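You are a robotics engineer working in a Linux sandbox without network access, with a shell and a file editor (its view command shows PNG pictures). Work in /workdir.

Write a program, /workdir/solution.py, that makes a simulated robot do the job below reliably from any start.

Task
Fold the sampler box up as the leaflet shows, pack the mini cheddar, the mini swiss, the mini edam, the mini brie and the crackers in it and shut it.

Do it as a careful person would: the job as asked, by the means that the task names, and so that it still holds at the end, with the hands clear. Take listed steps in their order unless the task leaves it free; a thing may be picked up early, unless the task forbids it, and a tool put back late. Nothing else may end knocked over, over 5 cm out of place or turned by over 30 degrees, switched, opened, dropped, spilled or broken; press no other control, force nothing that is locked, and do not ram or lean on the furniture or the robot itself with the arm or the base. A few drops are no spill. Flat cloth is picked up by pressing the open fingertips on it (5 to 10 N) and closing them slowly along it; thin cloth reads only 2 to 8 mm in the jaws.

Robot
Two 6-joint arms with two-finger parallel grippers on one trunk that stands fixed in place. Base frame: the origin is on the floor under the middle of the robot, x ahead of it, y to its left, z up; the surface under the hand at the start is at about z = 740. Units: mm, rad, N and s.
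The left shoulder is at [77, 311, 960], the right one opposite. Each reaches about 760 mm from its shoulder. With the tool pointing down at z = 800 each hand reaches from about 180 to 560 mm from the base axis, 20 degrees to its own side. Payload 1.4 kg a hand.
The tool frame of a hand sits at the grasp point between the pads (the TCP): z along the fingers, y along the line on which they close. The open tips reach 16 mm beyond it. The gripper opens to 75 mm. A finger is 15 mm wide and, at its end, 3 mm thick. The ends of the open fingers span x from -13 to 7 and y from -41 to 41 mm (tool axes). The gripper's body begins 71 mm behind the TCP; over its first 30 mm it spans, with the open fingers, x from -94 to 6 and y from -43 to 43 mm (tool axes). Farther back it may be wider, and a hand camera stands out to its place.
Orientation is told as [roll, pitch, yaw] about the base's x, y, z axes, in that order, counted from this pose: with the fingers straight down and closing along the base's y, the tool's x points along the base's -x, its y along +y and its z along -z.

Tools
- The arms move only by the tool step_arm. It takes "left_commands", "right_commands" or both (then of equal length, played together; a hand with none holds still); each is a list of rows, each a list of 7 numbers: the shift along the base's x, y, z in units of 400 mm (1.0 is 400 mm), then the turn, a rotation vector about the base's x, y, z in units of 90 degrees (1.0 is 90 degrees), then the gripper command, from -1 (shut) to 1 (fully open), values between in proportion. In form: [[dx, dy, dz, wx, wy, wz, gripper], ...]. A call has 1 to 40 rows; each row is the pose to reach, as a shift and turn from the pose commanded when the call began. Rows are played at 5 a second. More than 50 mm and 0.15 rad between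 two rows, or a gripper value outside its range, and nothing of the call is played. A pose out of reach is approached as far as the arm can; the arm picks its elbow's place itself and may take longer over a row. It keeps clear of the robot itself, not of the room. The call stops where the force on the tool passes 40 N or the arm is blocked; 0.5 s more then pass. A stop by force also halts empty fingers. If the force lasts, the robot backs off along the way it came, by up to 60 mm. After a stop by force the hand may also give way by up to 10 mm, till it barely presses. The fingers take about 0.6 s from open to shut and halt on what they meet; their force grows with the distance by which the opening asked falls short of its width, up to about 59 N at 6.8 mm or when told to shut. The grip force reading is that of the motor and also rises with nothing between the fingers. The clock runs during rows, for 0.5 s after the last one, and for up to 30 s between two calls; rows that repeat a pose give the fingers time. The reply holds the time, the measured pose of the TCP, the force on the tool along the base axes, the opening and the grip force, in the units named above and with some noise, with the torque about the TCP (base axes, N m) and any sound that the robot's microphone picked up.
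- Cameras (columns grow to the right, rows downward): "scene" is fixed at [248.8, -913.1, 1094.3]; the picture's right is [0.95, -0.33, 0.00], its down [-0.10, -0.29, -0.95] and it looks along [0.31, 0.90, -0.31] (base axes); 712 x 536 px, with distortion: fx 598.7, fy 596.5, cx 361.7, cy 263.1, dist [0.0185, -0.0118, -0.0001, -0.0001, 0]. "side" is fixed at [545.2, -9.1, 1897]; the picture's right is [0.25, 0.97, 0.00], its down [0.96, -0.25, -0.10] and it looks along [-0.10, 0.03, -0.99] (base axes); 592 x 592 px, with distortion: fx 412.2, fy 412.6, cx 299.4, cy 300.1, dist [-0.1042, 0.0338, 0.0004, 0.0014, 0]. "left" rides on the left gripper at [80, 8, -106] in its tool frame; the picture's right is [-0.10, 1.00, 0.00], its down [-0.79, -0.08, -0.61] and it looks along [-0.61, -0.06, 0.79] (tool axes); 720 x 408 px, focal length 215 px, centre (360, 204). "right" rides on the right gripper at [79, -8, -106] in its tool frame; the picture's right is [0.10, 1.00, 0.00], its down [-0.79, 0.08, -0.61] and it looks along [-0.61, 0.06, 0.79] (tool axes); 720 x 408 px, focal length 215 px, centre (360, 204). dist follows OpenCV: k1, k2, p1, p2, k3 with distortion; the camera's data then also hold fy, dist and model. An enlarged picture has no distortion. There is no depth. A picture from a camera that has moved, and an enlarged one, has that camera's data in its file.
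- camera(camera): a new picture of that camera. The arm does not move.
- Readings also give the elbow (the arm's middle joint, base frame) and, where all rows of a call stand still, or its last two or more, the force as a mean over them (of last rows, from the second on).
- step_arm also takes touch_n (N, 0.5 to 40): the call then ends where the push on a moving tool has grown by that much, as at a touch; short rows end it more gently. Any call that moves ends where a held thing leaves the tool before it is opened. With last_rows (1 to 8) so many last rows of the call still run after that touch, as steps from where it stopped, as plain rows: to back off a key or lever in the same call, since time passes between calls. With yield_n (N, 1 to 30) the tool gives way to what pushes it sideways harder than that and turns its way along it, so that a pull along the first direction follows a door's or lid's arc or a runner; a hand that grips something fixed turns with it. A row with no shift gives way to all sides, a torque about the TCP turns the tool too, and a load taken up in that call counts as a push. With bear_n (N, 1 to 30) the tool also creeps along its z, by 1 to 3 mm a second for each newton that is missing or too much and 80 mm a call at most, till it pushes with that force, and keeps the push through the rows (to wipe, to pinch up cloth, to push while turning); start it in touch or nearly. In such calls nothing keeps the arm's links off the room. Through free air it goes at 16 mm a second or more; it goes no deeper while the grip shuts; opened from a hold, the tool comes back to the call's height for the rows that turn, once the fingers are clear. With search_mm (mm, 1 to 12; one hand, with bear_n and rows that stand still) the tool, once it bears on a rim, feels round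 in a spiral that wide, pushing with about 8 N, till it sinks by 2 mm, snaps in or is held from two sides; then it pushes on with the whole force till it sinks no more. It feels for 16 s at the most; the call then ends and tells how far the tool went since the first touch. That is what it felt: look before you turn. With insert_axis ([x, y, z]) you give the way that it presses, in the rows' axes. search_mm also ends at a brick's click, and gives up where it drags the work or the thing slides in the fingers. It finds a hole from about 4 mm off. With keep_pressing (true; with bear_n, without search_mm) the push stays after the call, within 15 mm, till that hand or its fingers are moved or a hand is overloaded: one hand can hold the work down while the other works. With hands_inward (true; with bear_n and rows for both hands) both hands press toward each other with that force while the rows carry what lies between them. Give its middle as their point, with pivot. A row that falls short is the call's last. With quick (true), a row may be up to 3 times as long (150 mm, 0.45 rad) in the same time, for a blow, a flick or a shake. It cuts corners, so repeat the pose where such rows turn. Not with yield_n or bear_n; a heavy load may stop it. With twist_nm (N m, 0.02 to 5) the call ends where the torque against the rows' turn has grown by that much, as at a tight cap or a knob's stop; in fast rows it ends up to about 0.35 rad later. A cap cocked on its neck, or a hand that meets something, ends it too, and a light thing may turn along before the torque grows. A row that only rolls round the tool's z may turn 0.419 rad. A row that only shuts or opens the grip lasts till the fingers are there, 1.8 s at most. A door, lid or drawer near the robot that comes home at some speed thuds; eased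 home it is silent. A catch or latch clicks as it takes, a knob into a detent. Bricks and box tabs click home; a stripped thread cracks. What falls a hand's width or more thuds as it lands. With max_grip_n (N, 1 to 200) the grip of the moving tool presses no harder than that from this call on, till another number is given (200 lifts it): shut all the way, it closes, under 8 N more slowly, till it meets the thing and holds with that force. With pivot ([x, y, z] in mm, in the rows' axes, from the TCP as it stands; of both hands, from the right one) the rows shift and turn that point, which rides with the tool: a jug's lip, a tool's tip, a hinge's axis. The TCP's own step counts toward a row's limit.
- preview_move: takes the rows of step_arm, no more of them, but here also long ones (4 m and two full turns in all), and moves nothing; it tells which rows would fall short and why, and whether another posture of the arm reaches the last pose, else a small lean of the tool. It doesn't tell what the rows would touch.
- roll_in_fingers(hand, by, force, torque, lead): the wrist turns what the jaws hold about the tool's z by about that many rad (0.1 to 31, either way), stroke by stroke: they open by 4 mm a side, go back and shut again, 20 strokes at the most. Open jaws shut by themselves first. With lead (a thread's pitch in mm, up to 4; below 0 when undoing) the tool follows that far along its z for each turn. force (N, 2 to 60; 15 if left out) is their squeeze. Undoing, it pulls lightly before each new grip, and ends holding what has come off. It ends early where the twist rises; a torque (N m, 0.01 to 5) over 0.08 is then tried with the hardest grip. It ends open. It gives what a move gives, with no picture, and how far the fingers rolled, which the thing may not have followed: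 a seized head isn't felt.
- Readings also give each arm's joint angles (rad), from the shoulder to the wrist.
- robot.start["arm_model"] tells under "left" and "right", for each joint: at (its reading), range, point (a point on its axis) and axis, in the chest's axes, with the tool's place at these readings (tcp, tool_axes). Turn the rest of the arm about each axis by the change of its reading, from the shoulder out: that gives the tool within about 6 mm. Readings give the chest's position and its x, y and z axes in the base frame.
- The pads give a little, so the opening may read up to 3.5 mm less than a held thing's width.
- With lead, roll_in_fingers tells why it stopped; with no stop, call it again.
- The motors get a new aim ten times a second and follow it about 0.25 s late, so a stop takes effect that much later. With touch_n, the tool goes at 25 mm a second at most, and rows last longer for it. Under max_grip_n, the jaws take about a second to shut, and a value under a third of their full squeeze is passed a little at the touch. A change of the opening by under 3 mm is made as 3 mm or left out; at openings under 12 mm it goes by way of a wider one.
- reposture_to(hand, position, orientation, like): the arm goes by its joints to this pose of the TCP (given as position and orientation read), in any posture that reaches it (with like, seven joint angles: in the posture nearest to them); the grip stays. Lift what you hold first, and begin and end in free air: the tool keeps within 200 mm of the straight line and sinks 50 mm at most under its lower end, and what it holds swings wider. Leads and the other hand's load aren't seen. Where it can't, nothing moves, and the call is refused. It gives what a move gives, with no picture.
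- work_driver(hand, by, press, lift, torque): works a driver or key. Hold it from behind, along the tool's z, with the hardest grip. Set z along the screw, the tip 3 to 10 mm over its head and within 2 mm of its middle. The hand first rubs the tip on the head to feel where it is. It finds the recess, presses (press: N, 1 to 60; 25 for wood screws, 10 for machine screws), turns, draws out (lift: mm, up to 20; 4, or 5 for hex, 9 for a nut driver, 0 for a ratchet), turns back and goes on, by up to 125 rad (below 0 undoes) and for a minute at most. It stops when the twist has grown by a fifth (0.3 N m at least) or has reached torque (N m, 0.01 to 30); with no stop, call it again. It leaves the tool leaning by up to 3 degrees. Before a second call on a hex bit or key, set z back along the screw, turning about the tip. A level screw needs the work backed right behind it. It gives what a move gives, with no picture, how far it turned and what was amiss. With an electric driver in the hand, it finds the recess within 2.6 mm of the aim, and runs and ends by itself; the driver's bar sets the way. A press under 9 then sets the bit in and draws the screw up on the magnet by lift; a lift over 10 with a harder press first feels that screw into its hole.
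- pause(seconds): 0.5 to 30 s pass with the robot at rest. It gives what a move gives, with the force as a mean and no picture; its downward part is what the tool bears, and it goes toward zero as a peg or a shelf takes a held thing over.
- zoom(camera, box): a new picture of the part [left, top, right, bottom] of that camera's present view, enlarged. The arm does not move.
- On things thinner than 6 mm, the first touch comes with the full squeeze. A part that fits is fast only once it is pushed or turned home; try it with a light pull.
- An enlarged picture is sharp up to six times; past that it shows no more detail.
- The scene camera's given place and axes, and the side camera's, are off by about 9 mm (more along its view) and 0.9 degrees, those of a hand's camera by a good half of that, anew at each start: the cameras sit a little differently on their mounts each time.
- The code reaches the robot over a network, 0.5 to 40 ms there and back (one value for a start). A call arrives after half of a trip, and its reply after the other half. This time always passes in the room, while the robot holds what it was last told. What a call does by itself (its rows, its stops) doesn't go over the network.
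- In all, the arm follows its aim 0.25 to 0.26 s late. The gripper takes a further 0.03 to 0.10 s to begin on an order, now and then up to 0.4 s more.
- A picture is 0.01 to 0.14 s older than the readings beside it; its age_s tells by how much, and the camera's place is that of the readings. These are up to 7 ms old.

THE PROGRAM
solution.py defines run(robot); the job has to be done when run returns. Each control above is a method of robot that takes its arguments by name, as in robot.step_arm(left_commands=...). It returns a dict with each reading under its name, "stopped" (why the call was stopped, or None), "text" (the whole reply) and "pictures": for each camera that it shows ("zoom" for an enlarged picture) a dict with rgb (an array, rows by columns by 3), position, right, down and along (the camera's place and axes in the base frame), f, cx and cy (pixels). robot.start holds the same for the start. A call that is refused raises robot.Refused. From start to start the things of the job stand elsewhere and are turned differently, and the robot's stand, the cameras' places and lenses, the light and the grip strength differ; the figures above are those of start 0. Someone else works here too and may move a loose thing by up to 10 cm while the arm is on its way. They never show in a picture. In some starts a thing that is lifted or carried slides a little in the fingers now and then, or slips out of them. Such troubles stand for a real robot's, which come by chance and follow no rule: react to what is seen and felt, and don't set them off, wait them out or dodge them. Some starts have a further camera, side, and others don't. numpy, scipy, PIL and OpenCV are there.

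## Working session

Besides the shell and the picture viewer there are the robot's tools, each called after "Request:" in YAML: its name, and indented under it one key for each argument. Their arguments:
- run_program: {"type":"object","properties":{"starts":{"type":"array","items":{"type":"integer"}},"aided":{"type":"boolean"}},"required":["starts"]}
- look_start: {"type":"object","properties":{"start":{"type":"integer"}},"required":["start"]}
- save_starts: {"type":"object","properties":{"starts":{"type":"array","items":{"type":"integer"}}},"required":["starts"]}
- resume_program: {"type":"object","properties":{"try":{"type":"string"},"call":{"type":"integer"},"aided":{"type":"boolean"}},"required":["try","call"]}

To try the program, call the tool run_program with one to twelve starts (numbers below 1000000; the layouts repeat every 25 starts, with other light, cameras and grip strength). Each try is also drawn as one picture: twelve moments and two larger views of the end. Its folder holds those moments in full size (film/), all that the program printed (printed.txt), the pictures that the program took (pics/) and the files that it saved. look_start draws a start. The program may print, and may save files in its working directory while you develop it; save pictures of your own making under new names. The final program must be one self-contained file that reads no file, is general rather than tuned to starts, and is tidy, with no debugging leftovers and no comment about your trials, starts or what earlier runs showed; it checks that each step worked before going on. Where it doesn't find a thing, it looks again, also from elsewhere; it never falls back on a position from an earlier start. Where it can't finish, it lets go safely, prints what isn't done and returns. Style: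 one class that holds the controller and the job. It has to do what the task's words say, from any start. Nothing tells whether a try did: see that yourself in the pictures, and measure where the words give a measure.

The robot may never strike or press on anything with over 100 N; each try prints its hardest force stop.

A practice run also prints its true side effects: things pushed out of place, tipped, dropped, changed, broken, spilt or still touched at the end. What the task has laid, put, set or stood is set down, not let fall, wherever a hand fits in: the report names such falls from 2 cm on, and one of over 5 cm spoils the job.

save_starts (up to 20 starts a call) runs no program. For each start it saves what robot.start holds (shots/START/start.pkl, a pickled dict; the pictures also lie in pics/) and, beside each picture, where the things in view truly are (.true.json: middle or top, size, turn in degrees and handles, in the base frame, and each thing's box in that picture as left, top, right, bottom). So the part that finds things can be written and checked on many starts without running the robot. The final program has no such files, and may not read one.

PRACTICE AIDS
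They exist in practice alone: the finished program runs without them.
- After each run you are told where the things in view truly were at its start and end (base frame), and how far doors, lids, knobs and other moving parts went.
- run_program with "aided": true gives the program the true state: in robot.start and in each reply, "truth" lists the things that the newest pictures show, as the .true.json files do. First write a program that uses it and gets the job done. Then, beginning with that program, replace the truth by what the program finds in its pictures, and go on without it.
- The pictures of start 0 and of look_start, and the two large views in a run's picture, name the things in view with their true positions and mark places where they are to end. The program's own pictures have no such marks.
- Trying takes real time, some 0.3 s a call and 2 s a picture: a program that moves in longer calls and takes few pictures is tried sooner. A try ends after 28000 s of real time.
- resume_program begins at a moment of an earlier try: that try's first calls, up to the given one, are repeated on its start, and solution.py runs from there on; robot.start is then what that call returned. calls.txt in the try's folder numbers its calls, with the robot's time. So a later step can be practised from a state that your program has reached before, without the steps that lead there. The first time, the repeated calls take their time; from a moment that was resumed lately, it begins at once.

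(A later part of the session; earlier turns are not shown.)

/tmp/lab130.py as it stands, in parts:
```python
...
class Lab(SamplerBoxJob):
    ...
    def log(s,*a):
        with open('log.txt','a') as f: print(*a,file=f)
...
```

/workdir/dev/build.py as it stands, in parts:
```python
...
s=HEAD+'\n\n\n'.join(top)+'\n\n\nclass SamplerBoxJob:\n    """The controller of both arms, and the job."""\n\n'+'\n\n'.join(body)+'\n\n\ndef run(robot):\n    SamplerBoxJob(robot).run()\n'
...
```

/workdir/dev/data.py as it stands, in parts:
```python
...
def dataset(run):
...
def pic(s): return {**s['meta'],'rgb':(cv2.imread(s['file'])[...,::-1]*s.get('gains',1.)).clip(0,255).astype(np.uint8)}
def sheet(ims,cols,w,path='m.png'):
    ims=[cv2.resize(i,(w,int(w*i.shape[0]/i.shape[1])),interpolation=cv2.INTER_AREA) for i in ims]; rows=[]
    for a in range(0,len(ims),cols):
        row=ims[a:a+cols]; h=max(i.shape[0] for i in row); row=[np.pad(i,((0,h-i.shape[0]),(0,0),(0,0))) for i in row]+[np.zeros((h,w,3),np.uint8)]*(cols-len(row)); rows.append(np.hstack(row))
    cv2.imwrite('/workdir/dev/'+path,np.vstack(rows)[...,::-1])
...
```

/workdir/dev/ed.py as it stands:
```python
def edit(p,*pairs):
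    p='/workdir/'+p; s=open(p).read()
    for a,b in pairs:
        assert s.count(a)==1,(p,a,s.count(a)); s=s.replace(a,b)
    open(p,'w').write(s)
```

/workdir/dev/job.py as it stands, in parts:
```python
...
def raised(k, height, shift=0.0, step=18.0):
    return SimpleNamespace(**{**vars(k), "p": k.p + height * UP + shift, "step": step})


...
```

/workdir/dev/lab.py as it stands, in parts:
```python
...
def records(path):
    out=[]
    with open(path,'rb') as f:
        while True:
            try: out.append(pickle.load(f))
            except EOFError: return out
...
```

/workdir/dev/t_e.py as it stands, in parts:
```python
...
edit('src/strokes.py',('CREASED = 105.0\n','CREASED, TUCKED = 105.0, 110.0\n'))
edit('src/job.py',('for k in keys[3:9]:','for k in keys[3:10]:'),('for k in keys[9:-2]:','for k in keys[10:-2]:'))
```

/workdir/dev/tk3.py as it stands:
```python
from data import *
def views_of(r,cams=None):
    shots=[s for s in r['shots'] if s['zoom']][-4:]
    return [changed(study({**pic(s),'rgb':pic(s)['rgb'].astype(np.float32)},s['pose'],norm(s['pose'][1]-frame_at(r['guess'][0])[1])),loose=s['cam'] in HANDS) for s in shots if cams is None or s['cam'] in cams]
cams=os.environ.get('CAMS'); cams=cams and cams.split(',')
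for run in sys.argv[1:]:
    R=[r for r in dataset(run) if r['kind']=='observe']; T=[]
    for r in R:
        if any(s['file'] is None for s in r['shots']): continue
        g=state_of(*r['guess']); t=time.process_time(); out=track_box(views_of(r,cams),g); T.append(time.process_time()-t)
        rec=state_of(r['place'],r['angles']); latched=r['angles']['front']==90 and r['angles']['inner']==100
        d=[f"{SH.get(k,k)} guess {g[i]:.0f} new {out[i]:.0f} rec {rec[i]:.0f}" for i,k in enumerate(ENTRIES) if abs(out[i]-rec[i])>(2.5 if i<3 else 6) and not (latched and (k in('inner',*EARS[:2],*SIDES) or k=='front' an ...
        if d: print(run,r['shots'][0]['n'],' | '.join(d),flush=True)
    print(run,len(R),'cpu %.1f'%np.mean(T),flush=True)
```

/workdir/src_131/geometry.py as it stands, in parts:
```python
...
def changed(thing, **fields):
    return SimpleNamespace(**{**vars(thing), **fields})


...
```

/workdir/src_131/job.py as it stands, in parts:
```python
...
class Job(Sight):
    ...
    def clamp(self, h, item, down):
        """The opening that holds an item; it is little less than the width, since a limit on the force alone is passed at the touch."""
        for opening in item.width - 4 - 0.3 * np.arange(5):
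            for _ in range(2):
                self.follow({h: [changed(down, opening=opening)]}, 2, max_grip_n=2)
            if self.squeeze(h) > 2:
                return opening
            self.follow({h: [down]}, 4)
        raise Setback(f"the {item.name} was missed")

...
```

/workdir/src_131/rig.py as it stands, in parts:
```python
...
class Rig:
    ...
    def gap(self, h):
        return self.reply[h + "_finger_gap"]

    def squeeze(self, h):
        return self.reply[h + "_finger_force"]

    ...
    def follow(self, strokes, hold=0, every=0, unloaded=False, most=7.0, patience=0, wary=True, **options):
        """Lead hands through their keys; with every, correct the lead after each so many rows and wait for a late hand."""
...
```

View /workdir/runs/131_start616/film.png

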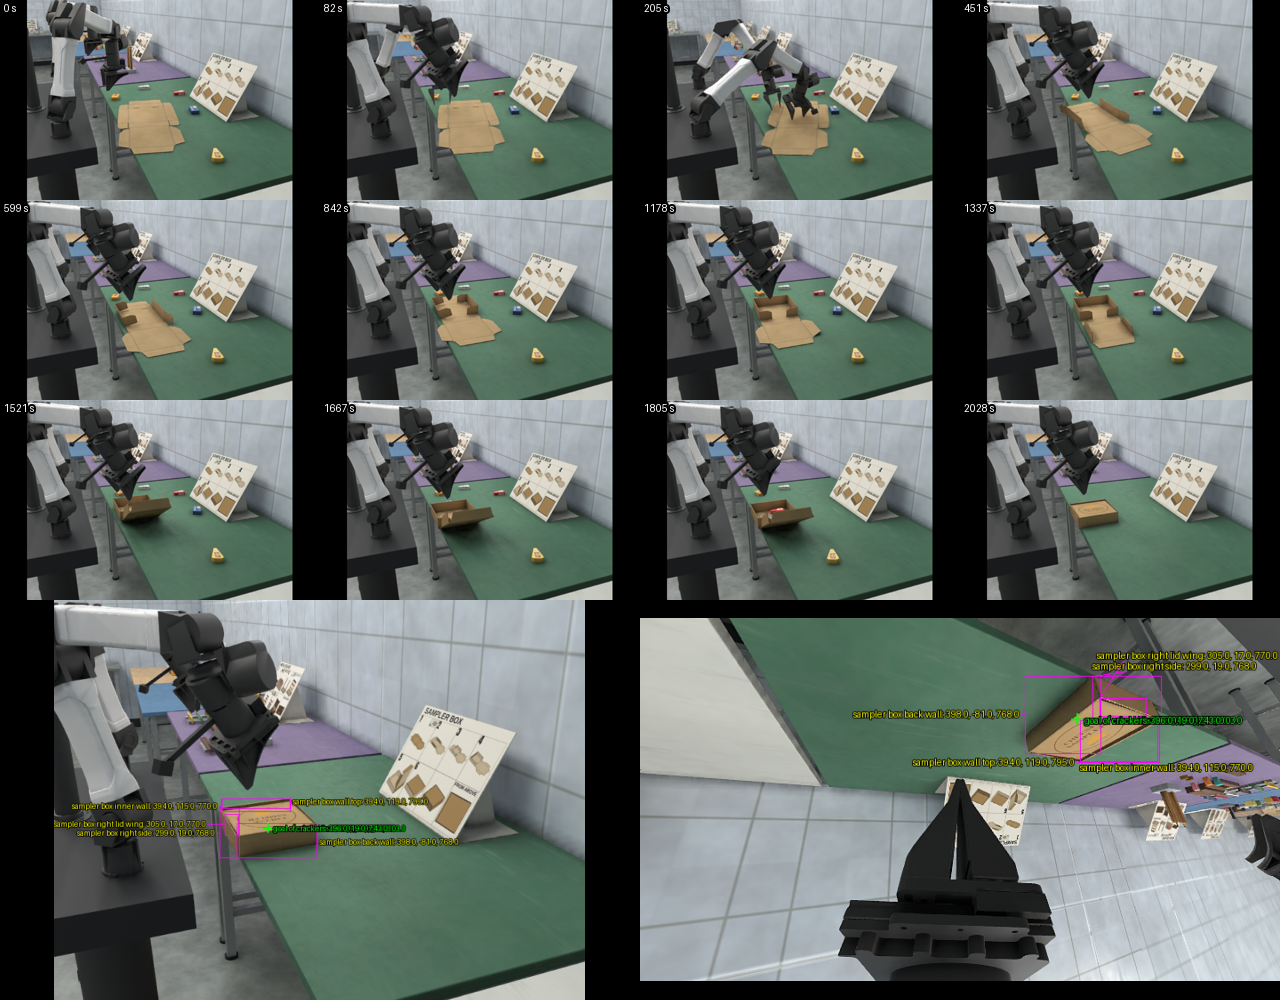

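```bash
cd /workdir/dev; cat > t_sl.py <<'EOF'
from data import *
for d in sorted(glob.glob('/workdir/runs/125_*')+glob.glob('/workdir/runs/131_*')):
    L=open(d+'/log.txt').read().split('\n'); M=records(d+'/moves.pkl'); last=None; n=c=0
    for l in L:
        m=re.match(r'@\d+ t=\d+ (pack|move) the (\w+) \S+ (\w)',l)
        if m: last=m; n+=1; c+=m[2]=='crackers'
        if 'SETBACK' in l and ('left tool' in l or 'slipped' in l):
            k=int(l.split()[1]); h='left' if last[3]=='l' else 'right'
            print('   ',last[2],h[0],*[f"{x[h]['gap']:.1f}/{x[h]['grip']:.1f}/z{x[h]['pose'][0][2]:.0f}" for x in M if k-16<x['n']<=k][-5:])
    print(d[14:],n,'carries',c,'crackers')
r=[r for r in dataset('131_start616') if r['kind']=='goods'][-4:]
sheet([pic([s for s in x['shots'] if s['zoom']][j])['rgb'] for j in (0,1) for x in r],4,400)
EOF
python t_sl.py
```

```text
125_start425 13 carries 1 crackers
    crackers r 41.0/4.3/z761 40.7/22.1/z790 41.0/0.0/z787 41.0/0.1/z787 66.2/0.0/z807
125_start426 12 carries 11 crackers
125_start428 16 carries 13 crackers
125_start430 8 carries 3 crackers
    swiss r 46.2/6.4/z761 46.8/0.1/z782 42.6/0.3/z786 42.6/0.0/z785 69.6/0.1/z800
125_start431 10 carries 2 crackers
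125_start433 7 carries 1 crackers
125_start434 7 carries 1 crackers
    crackers r 64.5/0.1/z756 64.5/0.2/z768 64.7/0.1/z747 64.7/0.1/z756 64.5/0.1/z768
    cheddar l 47.7/0.0/z758 39.9/6.0/z759 36.3/0.0/z791 36.3/0.0/z789 64.3/0.0/z810
125_start435 11 carries 3 crackers
125_start442 9 carries 1 crackers
    swiss r 64.1/3.3/z759 50.5/0.1/z788 41.6/0.1/z833 41.6/0.0/z825 69.6/0.2/z841
125_start446 12 carries 1 crackers
    swiss r 46.2/6.6/z756 45.8/0.0/z790 41.5/0.1/z785 41.5/0.0/z787 69.5/0.0/z804
    brie l 48.8/6.0/z760 48.8/6.6/z784 44.0/0.1/z795 44.0/0.1/z796 72.0/0.0/z815
    cheddar l 40.0/3.3/z762 40.2/0.0/z795 35.5/0.1/z792 35.5/0.1/z794 64.5/0.1/z812
131_start602 11 carries 2 crackers
    edam l 46.2/6.2/z761 46.2/5.9/z794 42.8/0.0/z795 42.8/0.1/z793 69.7/0.0/z810
    swiss r 46.2/5.7/z760 46.2/5.6/z789 42.5/0.1/z784 42.5/0.0/z786 69.4/0.2/z802
    swiss r 55.1/2.1/z758 41.8/0.0/z786 41.8/0.0/z836 41.8/0.0/z827 69.7/0.0/z839
    cheddar l 39.8/7.0/z761 39.8/6.8/z790 36.0/0.0/z868 36.0/0.0/z859 63.9/0.1/z874
    cheddar l 47.9/0.0/z759 39.8/5.3/z758 36.0/0.2/z790 36.0/0.0/z788 64.3/0.1/z802
131_start604 14 carries 1 crackers
    cheddar l 39.8/5.7/z761 40.0/0.3/z789 35.0/0.1/z789 35.0/0.1/z790 64.0/0.0/z807
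131_start607 9 carries 1 crackers
131_start611 6 carries 1 crackers
131_start612 11 carries 4 crackers
    edam l 46.2/5.6/z760 46.4/0.0/z790 42.3/0.0/z787 42.3/0.1/z786 70.4/0.0/z804
131_start613 11 carries 1 crackers
131_start614 7 carries 1 crackers
    edam l 53.6/0.1/z759 46.3/6.4/z761 40.1/0.0/z786 43.0/0.0/z784 70.0/0.1/z800
    cheddar l 40.0/5.0/z760 40.0/5.1/z791 35.1/0.0/z803 35.1/0.0/z802 64.1/0.1/z822
131_start615 13 carries 2 crackers
131_start616 8 carries 3 crackers
131_start618 8 carries 2 crackers
```

View /workdir/dev/m.png

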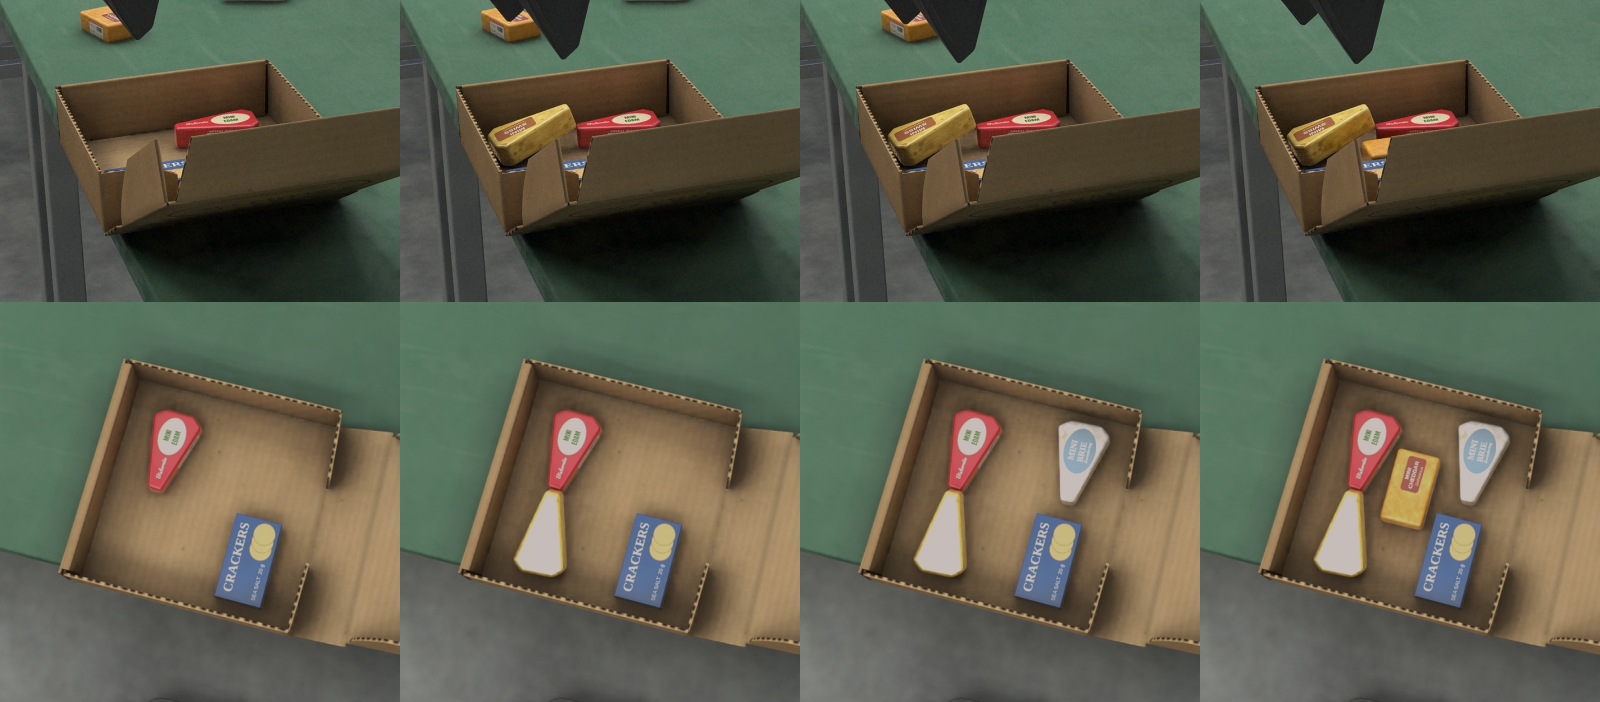

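```bash
cd /workdir; python - <<'EOF'
import sys; sys.path.insert(0,'dev')
from ed import edit
edit('src/job.py',
('''        for opening in item.width - 4 - 0.3 * np.arange(5):
            for _ in range(2):
                self.follow({h: [changed(down, opening=opening)]}, 2, max_grip_n=2)
            if self.squeeze(h) > 2:
                return opening
''','''        for attempt in range(5):
            opening = item.width - 4 - 0.3 * attempt
            for _ in range(2):
                self.follow({h: [changed(down, opening=opening)]}, 2, max_grip_n=2)
            if self.gap(h) > item.width + 4:
                # Fingertips that drag on the table stall under the limit.
                down = raised(down, 1.5)
            elif self.squeeze(h) > 2:
                return opening
'''))
EOF
grep -n "^def raised" -A4 src/*.py; grep -h -o "[0-9.]*/[0-9.]*/[0-9.]*$" runs/131_*/log.txt runs/125_*/log.txt | awk -F/ '{printf "%.1f ", $2-$1-4}' | tr ' ' '\n' | sort -n | tail -5 | tr '\n' ' '
cd dev; export CAMS=scene,left,right; (timeout 500 python tk3.py 131_start602 131_start604 131_start607 131_start611 131_start612 > /tmp/a.txt 2>&1 &) ; timeout 500 python tk3.py 131_start613 131_start614 131_start615 131_start616 131_start618 > /tmp/b.txt 2>&1; sleep 10; cut -c5-170 /tmp/a.txt /tmp/b.txt
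```

```text
src/geometry.py:416:def raised(k, height, shift=0.0, step=18.0):
src/geometry.py-417-    return changed(k, tip=k.tip + height * UP + shift, step=step)
src/geometry.py-418-
src/geometry.py-419-
src/geometry.py-420-def hand_axes(closing, lean=0.0, pitch=0.0, flip=1, skew=0.0):
1.1 1.1 9.1 9.3 18.1 start602 2505 flap guess 90 new 27 rec 69 | w- guess 96 new 32 rec 65
start602 46 cpu 1.4
start604 1055 inner guess 30 new 28 rec 21
start604 1792 y guess 109 new 110 rec 105
start604 1821 y guess 20 new 22 rec 20
start604 2510 flap guess 90 new 22 rec 58 | be+ guess 86 new 74 rec 82 | w- guess 94 new 34 rec 63
start604 47 cpu 1.4
start607 1482 w+ guess 88 new 63 rec 88
start607 1523 w+ guess 88 new 63 rec 88
start607 1935 w+ guess 86 new 87 rec 77
start607 2010 w+ guess 86 new 86 rec 77
start607 2241 flap guess 90 new 46 rec 70 | w+ guess 86 new 116 rec 82 | be- guess 86 new 78 rec 84 | w- guess 94 new 30 rec 63
start607 42 cpu 1.4
start611 527 s- guess 21 new 24 rec 87 | fe- guess 0 new 0 rec -32 | be- guess -1 new 0 rec -33
start611 1211 inner guess 23 new 20 rec 10
start611 2086 back guess 32 new 30 rec 23 | lid guess 0 new 5 rec 13 | be+ guess 86 new 89 rec 78 | w+ guess 98 new 72 rec 97
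start611 2146 y guess 112 new 115 rec 112 | be- guess 88 new 75 rec 91
start611 2600 flap guess 90 new 20 rec 56 | w- guess 94 new 34 rec 70
start611 46 cpu 1.4
start612 1081 be+ guess 87 new 86 rec 0
start612 1116 be+ guess 0 new 86 rec 0
start612 2038 w- guess 85 new 78 rec 88
start613 67 y guess 6 new 2 rec 5
start613 1191 y guess 111 new 107 rec 110 | inner guess 30 new 30 rec 20
start613 1524 y guess 100 new 96 rec 100
start613 2468 flap guess 90 new 45 rec 69 | w- guess 94 new 34 rec 86
start613 47 cpu 1.4
start614 1048 inner guess 30 new 28 rec 20
start614 1695 flap guess 54 new 60 rec 54
start614 2258 flap guess 90 new 7 rec 56 | w- guess 98 new 28 rec 62
start614 38 cpu 1.4
start615 67 w+ guess 0 new 0 rec 102
start615 106 w+ guess 102 new 95 rec 108
start615 1181 inner guess 30 new 9 rec 15
start615 1548 w- guess 96 new 80 rec 87
start615 1616 y guess 71 new 68 rec 71
start615 2233 y guess 20 new 18 rec 22
start615 2764 flap guess 90 new 18 rec 61 | w+ guess 91 new 83 rec 100 | w- guess 94 new 30 rec 63
start615 51 cpu 1.4
start616 259 y guess 40 new -6 rec -3
start616 568 y guess 20 new 18 rec 22
start616 1250 inner guess 30 new 28 rec 19
start616 1441 y guess 95 new 92 rec 95
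start616 2584 flap guess 90 new 66 rec 52 | w- guess 96 new 29 rec 68
start616 43 cpu 1.4
start618 1856 w- guess 102 new 98 rec 111
start618 1894 w- guess 111 new 98 rec 110
start618 1935 w- guess 110 new 98 rec 112
start618 2005 w- guess 112 new 98 rec 112
start618 2054 w- guess 112 new 97 rec 112
start618 2106 w- guess 112 new 98 rec 111
start618 2156 w- guess 111 new 98 rec 111
start618 2189 w- guess 111 new 98 rec 112
start618 2381 flap guess 90 new 13 rec 62 | be+ guess 86 new 75 rec 82 | w+ guess 87 new 122 rec 83 | w- guess 112 new 30 rec 68
start618 40 cpu 1.4
```

```bash
cd /workdir; ls; wc -l src/*.py; diff -r src src_131 | head -60
```

```text
dev
pics
runs
shots
solution.py
src
src_093
src_095
src_098
src_104
src_105
src_111
src_118
src_124
src_131
start0
   457 src/geometry.py
   540 src/job.py
   196 src/planner.py
   225 src/rig.py
   203 src/sight.py
   433 src/strokes.py
   506 src/vision.py
  2560 total
diff -r src/job.py src_131/job.py
205,206c205
<         for attempt in range(5):
<             opening = item.width - 4 - 0.3 * attempt
---
>         for opening in item.width - 4 - 0.3 * np.arange(5):
209,212c208
<             if self.gap(h) > item.width + 4:
<                 # Fingertips that drag on the table stall under the limit.
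<                 down = raised(down, 1.5)
<             elif self.squeeze(h) > 2:
---
>             if self.squeeze(h) > 2:
```

```bash
cd /workdir; python dev/build.py /workdir/dev/final_candidate.py; wc dev/final_candidate.py; sed -n 1,520p dev/final_candidate.py
```

```text
2561 lines
  2561  17341 139566 dev/final_candidate.py
"""Fold the sampler box, pack the goods in it and shut it.

The program looks before each step: it fits a model of the creased card to the pictures, picks the next step that the
leaflet allows, plans it as strokes of the fingertips, plays them, and looks again to see what came of it.
Lengths are in mm, forces in N, crease angles in degrees and all other angles in rad unless named otherwise.
"""
import re
from contextlib import suppress
from copy import copy
from functools import partial
from itertools import combinations, islice, product
from types import SimpleNamespace

import cv2
import numpy as np
from scipy.optimize import least_squares
from scipy.spatial import ConvexHull
from scipy.spatial.transform import Rotation

HANDS = ("left", "right")
OTHER = {"left": "right", "right": "left"}
TABLE = 740.0
AHEAD, ACROSS, UP = np.eye(3)
LEVEL = np.array([1.0, 1.0, 0.0])
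rad = np.radians


class Setback(Exception):
    """A step did not go as planned."""


class Moved(Setback):
    """The work is not where it was last seen."""


class Stuck(Exception):
    """The job cannot be finished."""


# ------------------------------------------------------------------ vectors
# Where a batch is worked on at once, a number becomes a column (n, 1) and a vector an array (n, 3).


def vec(*parts):
    return np.concatenate(np.broadcast_arrays(*map(np.atleast_1d, parts)), -1).astype(float)


def dot(a, b):
    return np.sum(a * b, -1, keepdims=True)


def norm(v):
    return np.linalg.norm(v, axis=-1)


def unit(v):
    return v / np.maximum(norm(v), 1e-12)[..., None]


def sin(degrees):
    return np.sin(rad(degrees))


def cos(degrees):
    return np.cos(rad(degrees))


def wrapped(angle):
    return (angle + np.pi) % (2 * np.pi) - np.pi


def ramp(value, low, high):
    return np.clip((value - low) / (high - low), 0, 1)


def turn(v):
    return Rotation.from_rotvec(np.reshape(v, (-1, 3))).as_matrix().reshape(*np.shape(v), 3)


def turn_of(R):
    return Rotation.from_matrix(R).as_rotvec()


def running_turns(R):
    """Rotation vectors of a smooth sequence of rotations, without a jump at half a turn."""
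    turns = turn_of(R)
    for i in range(1, len(turns)):
        if norm(turns[i] - turns[i - 1]) > np.pi:
            turns[i] -= 2 * np.pi * unit(turns[i])
    return turns


def apply(R, v):
    return (R @ np.asarray(v, float)[..., None])[..., 0]


def nearest_rotation(M):
    u, _, vt = np.linalg.svd(M)
    return u @ vt


def angle_about(axis, a, b):
    return np.arctan2(dot(axis, np.cross(a, b)), dot(a, b) - dot(a, axis) * dot(b, axis))


def changed(thing, **fields):
    return SimpleNamespace(**{**vars(thing), **fields})


# ------------------------------------------------------------------ the box and the goods
# A place is (x, y, yaw) on the table. In the box's own frame, x runs across it and y toward the lid.

CARD = 3.0
ITEM_HEIGHT = 22.0
LEAFLET = SimpleNamespace(width=427.0, length=275.0, slope=53.0)


def mirrored(outline, sx, sy=1):
    points = [(sx * x, sy * y) for x, y in outline]
    return points if sx * sy > 0 else points[::-1]


def symmetric(half):
    return half + mirrored(half, -1)


def blank_panels():
    """The panels of the flat blank, each with its parent, a point and the axis of its crease, and its outline."""
    side = [(96.5, -98.2), (149.8, -98.2), (149.8, 98.2), (96.5, 98.2)]
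    ear = [(99.7, 98.2), (147.7, 98.2), (147.7, 138.6), (137.5, 158.2), (99.7, 158.2)]
    wing = [(91.8, 161.2), (100.5, 162.8), (109.5, 168.3), (118.8, 178.5), (127.5, 191.5),
            (136.8, 210), (136.8, 322.5), (91.8, 341.2)]
    inner = [(35.3, -212.6), (39, -215.7), (68, -215.7), (71.7, -212.6), (90.5, -212.6), (93.7, -161.3)]
    panels = {
        "base": (None, (0, 0), (0, 0), symmetric([(96.5, -101.6), (96.5, 101.5)])),
        "front": ("base", (0, -101.6), (-1, 0), symmetric([(98, -154.7), (98, -101.6)])),
        "top": ("front", (0, -154.7), (-1, 0), symmetric([(93.7, -161.3), (94, -154.7)])),
        "inner": ("top", (0, -161.3), (-1, 0), symmetric(inner)),
        "back": ("base", (0, 101.5), (1, 0), symmetric([(96.5, 101.5), (96.5, 154.4)])),
        "lid": ("back", (0, 154.4), (1, 0), symmetric([(92.5, 154.4), (92.5, 347.5)])),
        "flap": ("lid", (0, 347.5), (1, 0), symmetric([(87.3, 347.5), (75.2, 392)])),
    }
    for s, tag in ((1, "+"), (-1, "-")):
        panels["side" + tag] = ("base", (96.5 * s, 0), (0, -s), mirrored(side, s))
        panels["front ear" + tag] = ("side" + tag, (0, -98.2), (-1, 0), mirrored(ear, s, -1))
        panels["back ear" + tag] = ("side" + tag, (0, 98.2), (1, 0), mirrored(ear, s))
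        panels["wing" + tag] = ("lid", (91.8 * s, 0), (0, -s), mirrored(wing, s))
    return {name: SimpleNamespace(parent=parent, point=vec(*point, 0), axis=vec(*axis, 0), out=np.cross(UP, vec(*axis, 0)),
                                  outline=np.array(outline, np.float32))
            for name, (parent, point, axis, outline) in panels.items()}


def prism(outline, grip, skews, turns, brittle=False):
    """The shape of an item that lies flat. The jaws close across it at x = grip, turned by one of the skews."""
    corners = np.array([(x, y, z) for x, y in outline for z in (0, ITEM_HEIGHT)])
    return SimpleNamespace(outline=np.array(outline), corners=corners, height=ITEM_HEIGHT, grip=grip, skews=skews, turns=turns,
                           width=np.ptp(corners[:, 1]), brittle=brittle)


def cuboid(length, width, brittle=False):
    return prism(symmetric([(length / 2, -width / 2), (length / 2, width / 2)]), 0.0, (0,), (0, 180), brittle)


def wedge(width):
    """A wedge is held between one flank and the opposite corner; by both flanks it would squeeze out."""
    half = [(-37, -6.5), (29, -width / 2), (37, -13.5)]
    return prism(half + mirrored(half, 1, -1), 23.0, (14, -14), (0,))


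def on_edge(flat):
    """The shape of an item that has tumbled onto a flank."""
    corners = flat.corners @ (turn(AHEAD * np.pi / 2) @ turn(UP * rad(flat.skews[0]))).T
    low, size = corners.min(0), np.ptp(corners, axis=0)
    return changed(cuboid(*size[:2], flat.brittle), corners=corners - low - size * LEVEL / 2, height=size[2], grip=flat.grip / 3, turns=flat.turns)


PANELS = blank_panels()
CREASES = list(PANELS)[1:]
SIDES, WINGS = ("side+", "side-"), ("wing+", "wing-")
EARS = ("front ear+", "front ear-", "back ear+", "back ear-")
ROLLED = ("front", "top", "inner")
ITEMS = {"crackers": cuboid(75, 42, brittle=True), "edam": wedge(46), "swiss": wedge(46), "brie": wedge(48), "cheddar": cuboid(66, 40)}


def frame_at(place):
    place = np.asarray(place, float)
    return turn(UP * place[..., 2:3]), place * LEVEL + TABLE * UP


def seen_from(frame, place):
    return (place - frame) @ turn(UP * frame[2])


def placed_on(frame, spot):
    return frame + turn(UP * frame[2]) @ spot


def panel_frames(place, angles):
    """Axes and origin of each panel's mid-plane for crease angles in degrees."""
    axes, origin = frame_at(place)
    frames = {"base": (axes, origin + UP * CARD / 2)}
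    for name in CREASES:
        panel = PANELS[name]
        R, t = frames[panel.parent]
        axes = R @ turn(panel.axis * rad(angles[name]))
        frames[name] = (axes, t + (R - axes) @ panel.point)
    return frames


def subtree(name):
    return [name] + [n for child in CREASES if PANELS[child].parent == name for n in subtree(child)]


def rest_angle(folded):
    """The angle to which a crease springs back."""
    return max(0.0, 0.59 * (folded - 10))


# A block is a cuboid: (axes, middle, half sizes).


def panel_block(name, frame):
    low, high = PANELS[name].outline.min(0), PANELS[name].outline.max(0)
    return frame[0], frame[1] + frame[0] @ np.r_[(low + high) / 2, 0], np.r_[(high - low) / 2, CARD / 2]


def item_corners(item, place):
    axes, origin = frame_at(place)
    return origin + item.corners @ axes.T


def overlap(first, second):
    """The area that two items share, seen from above."""
    outlines = (cv2.convexHull(item_corners(item, item.place)[:, :2].astype(np.float32)) for item in (first, second))
    return cv2.intersectConvexConvex(*outlines)[0]


def item_blocks(item, margin=1.0):
    (axes, origin), outline = frame_at(item.place), item.outline
    cuts = np.linspace(outline[:, 0].min(), outline[:, 0].max(), 2 if len(outline) == 4 else 6)
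    edge = np.array(sorted(map(tuple, outline[outline[:, 1] > 0])))
    return [(axes, origin + axes[:, 0] * (a + b) / 2 + UP * item.height / 2,
             np.r_[(b - a) / 2, np.interp([a, (a + b) / 2, b], *edge.T).max(), item.height / 2] + margin)
            for a, b in zip(cuts, cuts[1:])]


def leaflet_blocks(place):
    """The slanting leaflet, and its stand."""
    level, foot = frame_at(place)
    axes = level @ turn(-ACROSS * rad(LEAFLET.slope))
    return [(axes, foot + axes @ [LEAFLET.length / 2, 0, -28], vec(LEAFLET.length / 2, LEAFLET.width / 2, 28) + 4),
            (level, foot + level @ [120, 0, 10], vec(105, LEAFLET.width / 2, 10))]


def block_room(block, centres, radii=0.0):
    """Free room between each ball and a block."""
    axes, middle, half = block
    x, y, z = np.moveaxis(np.abs((centres - middle[..., None, :]) @ axes) - half, -1, 0)
    outside = np.sqrt(np.maximum(x, 0) ** 2 + np.maximum(y, 0) ** 2 + np.maximum(z, 0) ** 2)
    return outside + np.minimum(np.maximum(np.maximum(x, y), z), 0) - radii


# ------------------------------------------------------------------ the arms

DOWN = np.diag([-1.0, 1.0, -1.0])
JOINTS = [0, 1, 3, 4, 5, 6]
TIP = 15.0

# The joints' servos: gain (N m / rad), dead band of friction and its growth with load, flex and play.
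GAIN = np.array([80.0, 80.0, 80.0, 10.0, 10.0, 10.0])
BAND = rad([0.38, 0.52, 0.95, 0.78, 0.72, 0.80])
BAND_PER_NM = rad([0.0, 0.10, 0.0, 0.4, 0.6, 0.0])
FLEX_PER_NM = rad([0.06, 0.05, 0.07, 0.6, 0.5, 0.5])
PLAY = rad([0.18, 0.07, 0.03, 0.08, 0.12, 0.11])
HURRY = np.array([0, 0, 0, 0.6, 0.6, 0.6])
STAND_LEAN = rad(-0.8)


def arm_from(model, chest):
    points, axes = np.array(model["point"])[JOINTS] + chest, unit(np.array(model["axis"])[JOINTS])
    return SimpleNamespace(at=np.array(model["at"])[JOINTS], range=np.array(model["range"])[JOINTS], points=points, axes=axes,
                           tcp=np.array(model["tcp"]) + chest, tool=nearest_rotation(np.array(model["tool_axes"]).T),
                           wrist=points[4] + axes[4] * ((points[5] - points[4]) @ axes[4]),
                           offset=np.zeros(6), stand=(np.eye(3), np.zeros(3)))


def forward(arm, q):
    """Tool place and axes, joint points and joint axes for joint angles of shape (..., 6)."""
    steps = turn((q - arm.at)[..., None] * arm.axes)
    R, t = np.broadcast_to(arm.stand[0], q.shape[:-1] + (3, 3)), arm.stand[1]
    points, axes = [], []
    for i in range(6):
        points.append(R @ arm.points[i] + t)
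        axes.append(R @ arm.axes[i])
        R = R @ steps[..., i, :, :]
        t = points[-1] - R @ arm.points[i]
    return R @ arm.tcp + t, R @ arm.tool, np.stack(points, -2), np.stack(axes, -2)


def inverse(arm, p, R):
    """Elbow-up joint angles for poses of the tool, and how far (rad) each stays inside the arm's limits."""
    p, R = (p - arm.stand[1]) @ arm.stand[0], arm.stand[0].T @ R
    normal, foot = arm.axes[1], arm.points[0]
    radial = np.cross(normal, UP)
    wrist = p + R @ (arm.tool.T @ (arm.wrist - arm.tcp))
    swing = angle_about(UP, radial, wrist - foot)
    back = turn(-swing * UP)
    wrist, rest = apply(back, wrist - foot) + foot, back @ R @ arm.tool.T
    tilt_axis = unit(np.cross(normal, rest @ arm.axes[5])) * np.sign(np.cross(normal, arm.axes[5]) @ arm.axes[4])
    pitch = angle_about(normal, arm.axes[4], tilt_axis)
    rest = turn(-pitch * normal) @ rest
    tilt = angle_about(arm.axes[4], arm.axes[5], rest @ arm.axes[5])
    rest = turn(-tilt * arm.axes[4]) @ rest
    roll = angle_about(arm.axes[5], arm.tool[:, 0], rest @ arm.tool[:, 0])

    def flat(v):
        return dot(v, radial) - 1j * dot(v, UP)

    upper, fore = flat(arm.points[2] - arm.points[1]), flat(arm.points[3] - arm.points[2])
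    goal = flat(wrist - arm.points[1]) - flat(arm.wrist - arm.points[3]) * np.exp(1j * pitch)
    cosine = (abs(goal) ** 2 - abs(upper) ** 2 - abs(fore) ** 2) / (2 * abs(upper) * abs(fore))
    bend = np.arccos(np.clip(cosine, -1, 1))
    # The readings can't be trusted with the elbow nearly straight, least of all where the wrist reads too far in.
    least = 0.24 + 1.5 * max(-arm.offset[3], 0)
    elbow = np.maximum(bend, least) - np.angle(fore / upper)
    shoulder = np.angle(goal / (upper + fore * np.exp(1j * elbow)))
    middle = arm.range.mean(1)
    q = middle + wrapped(arm.at + vec(swing * arm.axes[0][2], shoulder, elbow, pitch - shoulder - elbow, tilt, roll) - middle)
    return q, np.minimum(joint_room(arm, q), np.where(cosine < 1, bend - least, 1 - least - cosine)[..., 0])


def joint_room(arm, q):
    return np.minimum(q - arm.range[:, 0], arm.range[:, 1] - q).min(-1)


def gravity_torque(arm, q):
    p, R, points, axes = forward(arm, q)
    masses = ((1, (points[..., 1, :] + points[..., 2, :]) / 2, 1.47), (2, (points[..., 2, :] + points[..., 3, :]) / 2, 0.98),
              (3, (points[..., 3, :] + points[..., 4, :]) / 2, 0.47), (4, points[..., 5, :], 0.40),
              (5, p + R @ vec(-35, 0, -90), 0.70))
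    lever = np.cross(UP, axes)
    return sum(-9.81e-3 * kg * np.sum(lever * (centre[..., None, :] - points), -1) * (np.arange(6) <= link)
               for link, centre, kg in masses)


def push_offsets(arm, q, pushes):
    """How far the joint commands must lead for the tool to give a force (N) and a torque about the TCP (N mm)."""
    p, _, points, axes = forward(arm, q)
    torques = np.cross(p[..., None, :] - points, pushes[..., None, :3]) + pushes[..., None, 3:]
    return np.sum(axes * torques, -1) / 1000 * (1 / GAIN + FLEX_PER_NM)


def finger_balls(side):
    """Balls (x, y, z, radius, side) in the tool's frame that fill a shut finger."""
    balls = []
    for z in (14, 8, 1, -8, -19, -32, -52):
        r, heel = 1.5 + 0.15 * (15 - z), np.interp(z, [-44, -35, -20, 0, 16], [-95, -62, -40, -20, -7])
        balls += [(x, side * r, z, r, side) for x in np.linspace(heel + r, 7 - r, int((7 - heel) / max(2 * r, 8)) + 1)]
    return balls


HAND_BALLS = np.array(finger_balls(1) + finger_balls(-1) + [(x, y, -78, 22, 0) for x in (-75, -45, -15) for y in (-22, 22)]
                      + [(-45, 0, z, 32, 0) for z in (-110, -145, -180)]
                      + [(15, 0, -122, 12, 0), (45, 0, -122, 12, 0), (87, 0, -117, 22, 0)])
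IS_TIP = HAND_BALLS[:, 2] > 0
GUARD_BALLS = np.array([(-45, 0, -166, 35), (-45, 0, -125, 35), (80, 0, -110, 18)]
                       + [(x, y, -80, 30) for x in (-70, -18) for y in (-20, 20)]
                       + [(-5, y, z, 22) for y in (-20, 20) for z in (0, -40)], float)
CHEST = (np.eye(3), vec(-13, 0, 847.5), vec(197, 430, 57.5))


def hand_balls(p, R, gap):
    """Centres (..., n, 3) and radii of balls that fill the hand."""
    local = HAND_BALLS[:, :3] + (gap * HAND_BALLS[:, 4] / 2)[..., None] * ACROSS
    return p[..., None, :] + local @ np.swapaxes(R, -1, -2), HAND_BALLS[:, 3]


def arm_balls(arm, q):
    """Balls that cover the arm and half the room that it keeps from the other one."""
    p, R, points, axes = forward(arm, q)
    normal, wrist = axes[..., 1, :], points[..., 4, :]
    shoulder, elbow, fore = (points[..., i, :] - normal * dot(points[..., i, :] - wrist, normal) for i in (1, 2, 3))
    crook = elbow + 30 * np.cross(unit(fore - elbow), normal)
    links = ([(shoulder + u * (elbow - shoulder), 56) for u in (0.5, 0.7, 0.85)] + [(elbow, 68), (fore, 54), (wrist, 48)]
             + [(crook + u * (fore - crook), 45) for u in np.arange(0.15, 0.95, 0.15)] + [((fore + wrist) / 2, 48)])
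    hand = p[..., None, :] + GUARD_BALLS[:, :3] @ np.swapaxes(R, -1, -2)
    return np.concatenate([np.stack([c for c, _ in links], -2), hand], -2), np.r_[[r for _, r in links], GUARD_BALLS[:, 3]]


def apart(first, second):
    """Free room between two sets of balls."""
    (a, a_radii), (b, b_radii) = first, second
    squares = dot(a, a) + np.swapaxes(dot(b, b), -1, -2) - 2 * a @ np.swapaxes(b, -1, -2)
    return (np.sqrt(np.maximum(squares, 0)) - (a_radii[:, None] + b_radii)).min((-1, -2))


def chest_room(balls):
    return block_room(CHEST, *balls)[..., 3:].min(-1)


# ------------------------------------------------------------------ strokes
# A stroke is a list of keys. A key's angles are those that the box's creases have when the hand is there.


def key(tip, R, gap, push=0.0, step=6.0, touch=(0, 0), angles=None, couple=0.0, opening=None):
    """A pose on a stroke: the spot touch (tool x, finger -1, 0 or 1) of the fingertips is at tip and pushes."""
    offset, push = vec(touch[0], touch[1] * gap / 2, TIP), push * np.ones(3)
    wrench = np.concatenate(np.broadcast_arrays(push, np.cross(apply(R, offset), push) + couple), -1)
    return SimpleNamespace(tip=tip, R=R, offset=offset, push=wrench, gap=gap, opening=gap if opening is None else opening,
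                           step=step, angles=angles or {})


def key_row(k, i):
    """One key, or several, out of a batch."""
    def row(value):
        return value if np.ndim(value) < 2 else value[i, 0] if np.ndim(i) == 0 and value.shape[1] == 1 else value[i]

    fields = {name: row(value) for name, value in vars(k).items() if name not in ("R", "angles")}
    return SimpleNamespace(**fields, R=k.R[i] if k.R.ndim > 2 else k.R, angles={name: row(a) for name, a in k.angles.items()})


def raised(k, height, shift=0.0, step=18.0):
    return changed(k, tip=k.tip + height * UP + shift, step=step)


def hand_axes(closing, lean=0.0, pitch=0.0, flip=1, skew=0.0):
    """Tool axes with the finger flip on the side closing, the hand leaning to that side and pitched to its camera."""
    closing = apply(turn(UP * rad(skew)), unit(closing * LEVEL))
    along = np.cross(UP, closing)
    upright = np.stack(np.broadcast_arrays(flip * along, flip * closing, -UP), -1)
    return turn(along * rad(lean)) @ upright @ turn(-ACROSS * rad(pitch))


def low_corner(pitch):
    """The tool x of the fingertips' lowest spot."""
    return np.interp(pitch, [-4, 4], [-5, 5.5])


def spread(values, weight=0.0, best=0.0):
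    """Choices with their costs."""
    return {v: weight * abs(v - best) for v in values}


def merit(margin):
    return 4 * np.minimum(margin, 1) + 0.5 * np.clip(margin - 1, 0, 1.5)


def plan_of(strokes=(), margin=-np.inf, cost=0.0):
    """Strokes that go together; a margin of 1 is enough."""
    return SimpleNamespace(strokes=strokes, margin=margin, score=merit(margin) - cost)


def best_plan(plans):
    return max(plans, key=lambda plan: plan.score, default=plan_of())


def best_alone(strokes):
    return best_plan(plan_of([s], s.margin, s.cost) for s in strokes)


def step(label, home, plan, action):
    """A step of the job: home is where the box best lies for it, and plan gives the strokes for action."""
    return SimpleNamespace(label=label, home=home, plan=plan, action=action)


# ------------------------------------------------------------------ pictures


def camera_of(picture):
    return nearest_rotation(np.array([picture[k] for k in ("right", "down", "along")]).T), np.array(picture["position"])


def project(picture, pose, points):
    d = (points - pose[1]) @ pose[0]
    x, y = d[..., 0] / np.maximum(d[..., 2], 1.0), d[..., 1] / np.maximum(d[..., 2], 1.0)
    if "dist" in picture:
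        k1, k2, p1, p2, k3 = picture["dist"]
        r = np.minimum(x * x + y * y, 1.5)
        gain = 1 + r * (k1 + r * (k2 + r * k3))
        x, y = x * gain + 2 * p1 * x * y + p2 * (r + 2 * x * x), y * gain + p1 * (r + 2 * y * y) + 2 * p2 * x * y
    return np.stack([picture["cx"] + picture["f"] * x, picture["cy"] + picture.get("fy", picture["f"]) * y], -1)


def in_view(picture, pose, points, border=3, uv=None):
    uv = project(picture, pose, points) if uv is None else uv
    height, width = picture["rgb"].shape[:2]
    return (((points - pose[1]) @ pose[0][:, 2] > 30) & (uv > border).all(-1)
            & (uv[..., 0] < width - border) & (uv[..., 1] < height - border))


def sample(image, uv):
    uv = uv.astype(np.float32) - np.float32(0.5)
    return cv2.remap(image, uv[..., 0], uv[..., 1], cv2.INTER_LINEAR, borderMode=cv2.BORDER_REPLICATE)


def colour_masks(picture):
    """Pixels that have the colour of card, and pixels that have the colour of the table."""
    smooth = cv2.GaussianBlur(picture["rgb"].astype(np.float32), (0, 0), 1.0)
    red, green, blue = np.moveaxis(smooth, 2, 0)
    total = red + green + blue + 10
    card = ((red - green) / total > 0.03) & ((green - blue) / total > 0.015) & (total > 110) & (blue / total > 0.17)
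    return card.astype(np.float32), ((green - red) / total > 0.05).astype(np.float32) * (green > blue)


def flat_outline(step=5.0):
    points, directions = [], []
    for panel in PANELS.values():
        for a, b in zip(panel.outline, np.roll(panel.outline, -1, 0)):
            along, count = unit(b - a), int(np.linalg.norm(b - a) // step)
            for i in range(count):
                p = a + (b - a) * (i + 0.5) / count
                outside = (float(p[0] + 6 * along[1]), float(p[1] - 6 * along[0]))
                if all(cv2.pointPolygonTest(q.outline, outside, False) < 0 for q in PANELS.values()):
                    points.append([*p, CARD])
                    directions.append([*along, 0])
    return np.array(points), np.array(directions)


FLAT_POINTS, FLAT_DIRECTIONS = flat_outline()
CARD_COLOUR, TABLE_COLOUR = vec(170, 143, 106), vec(72, 103, 84)
```

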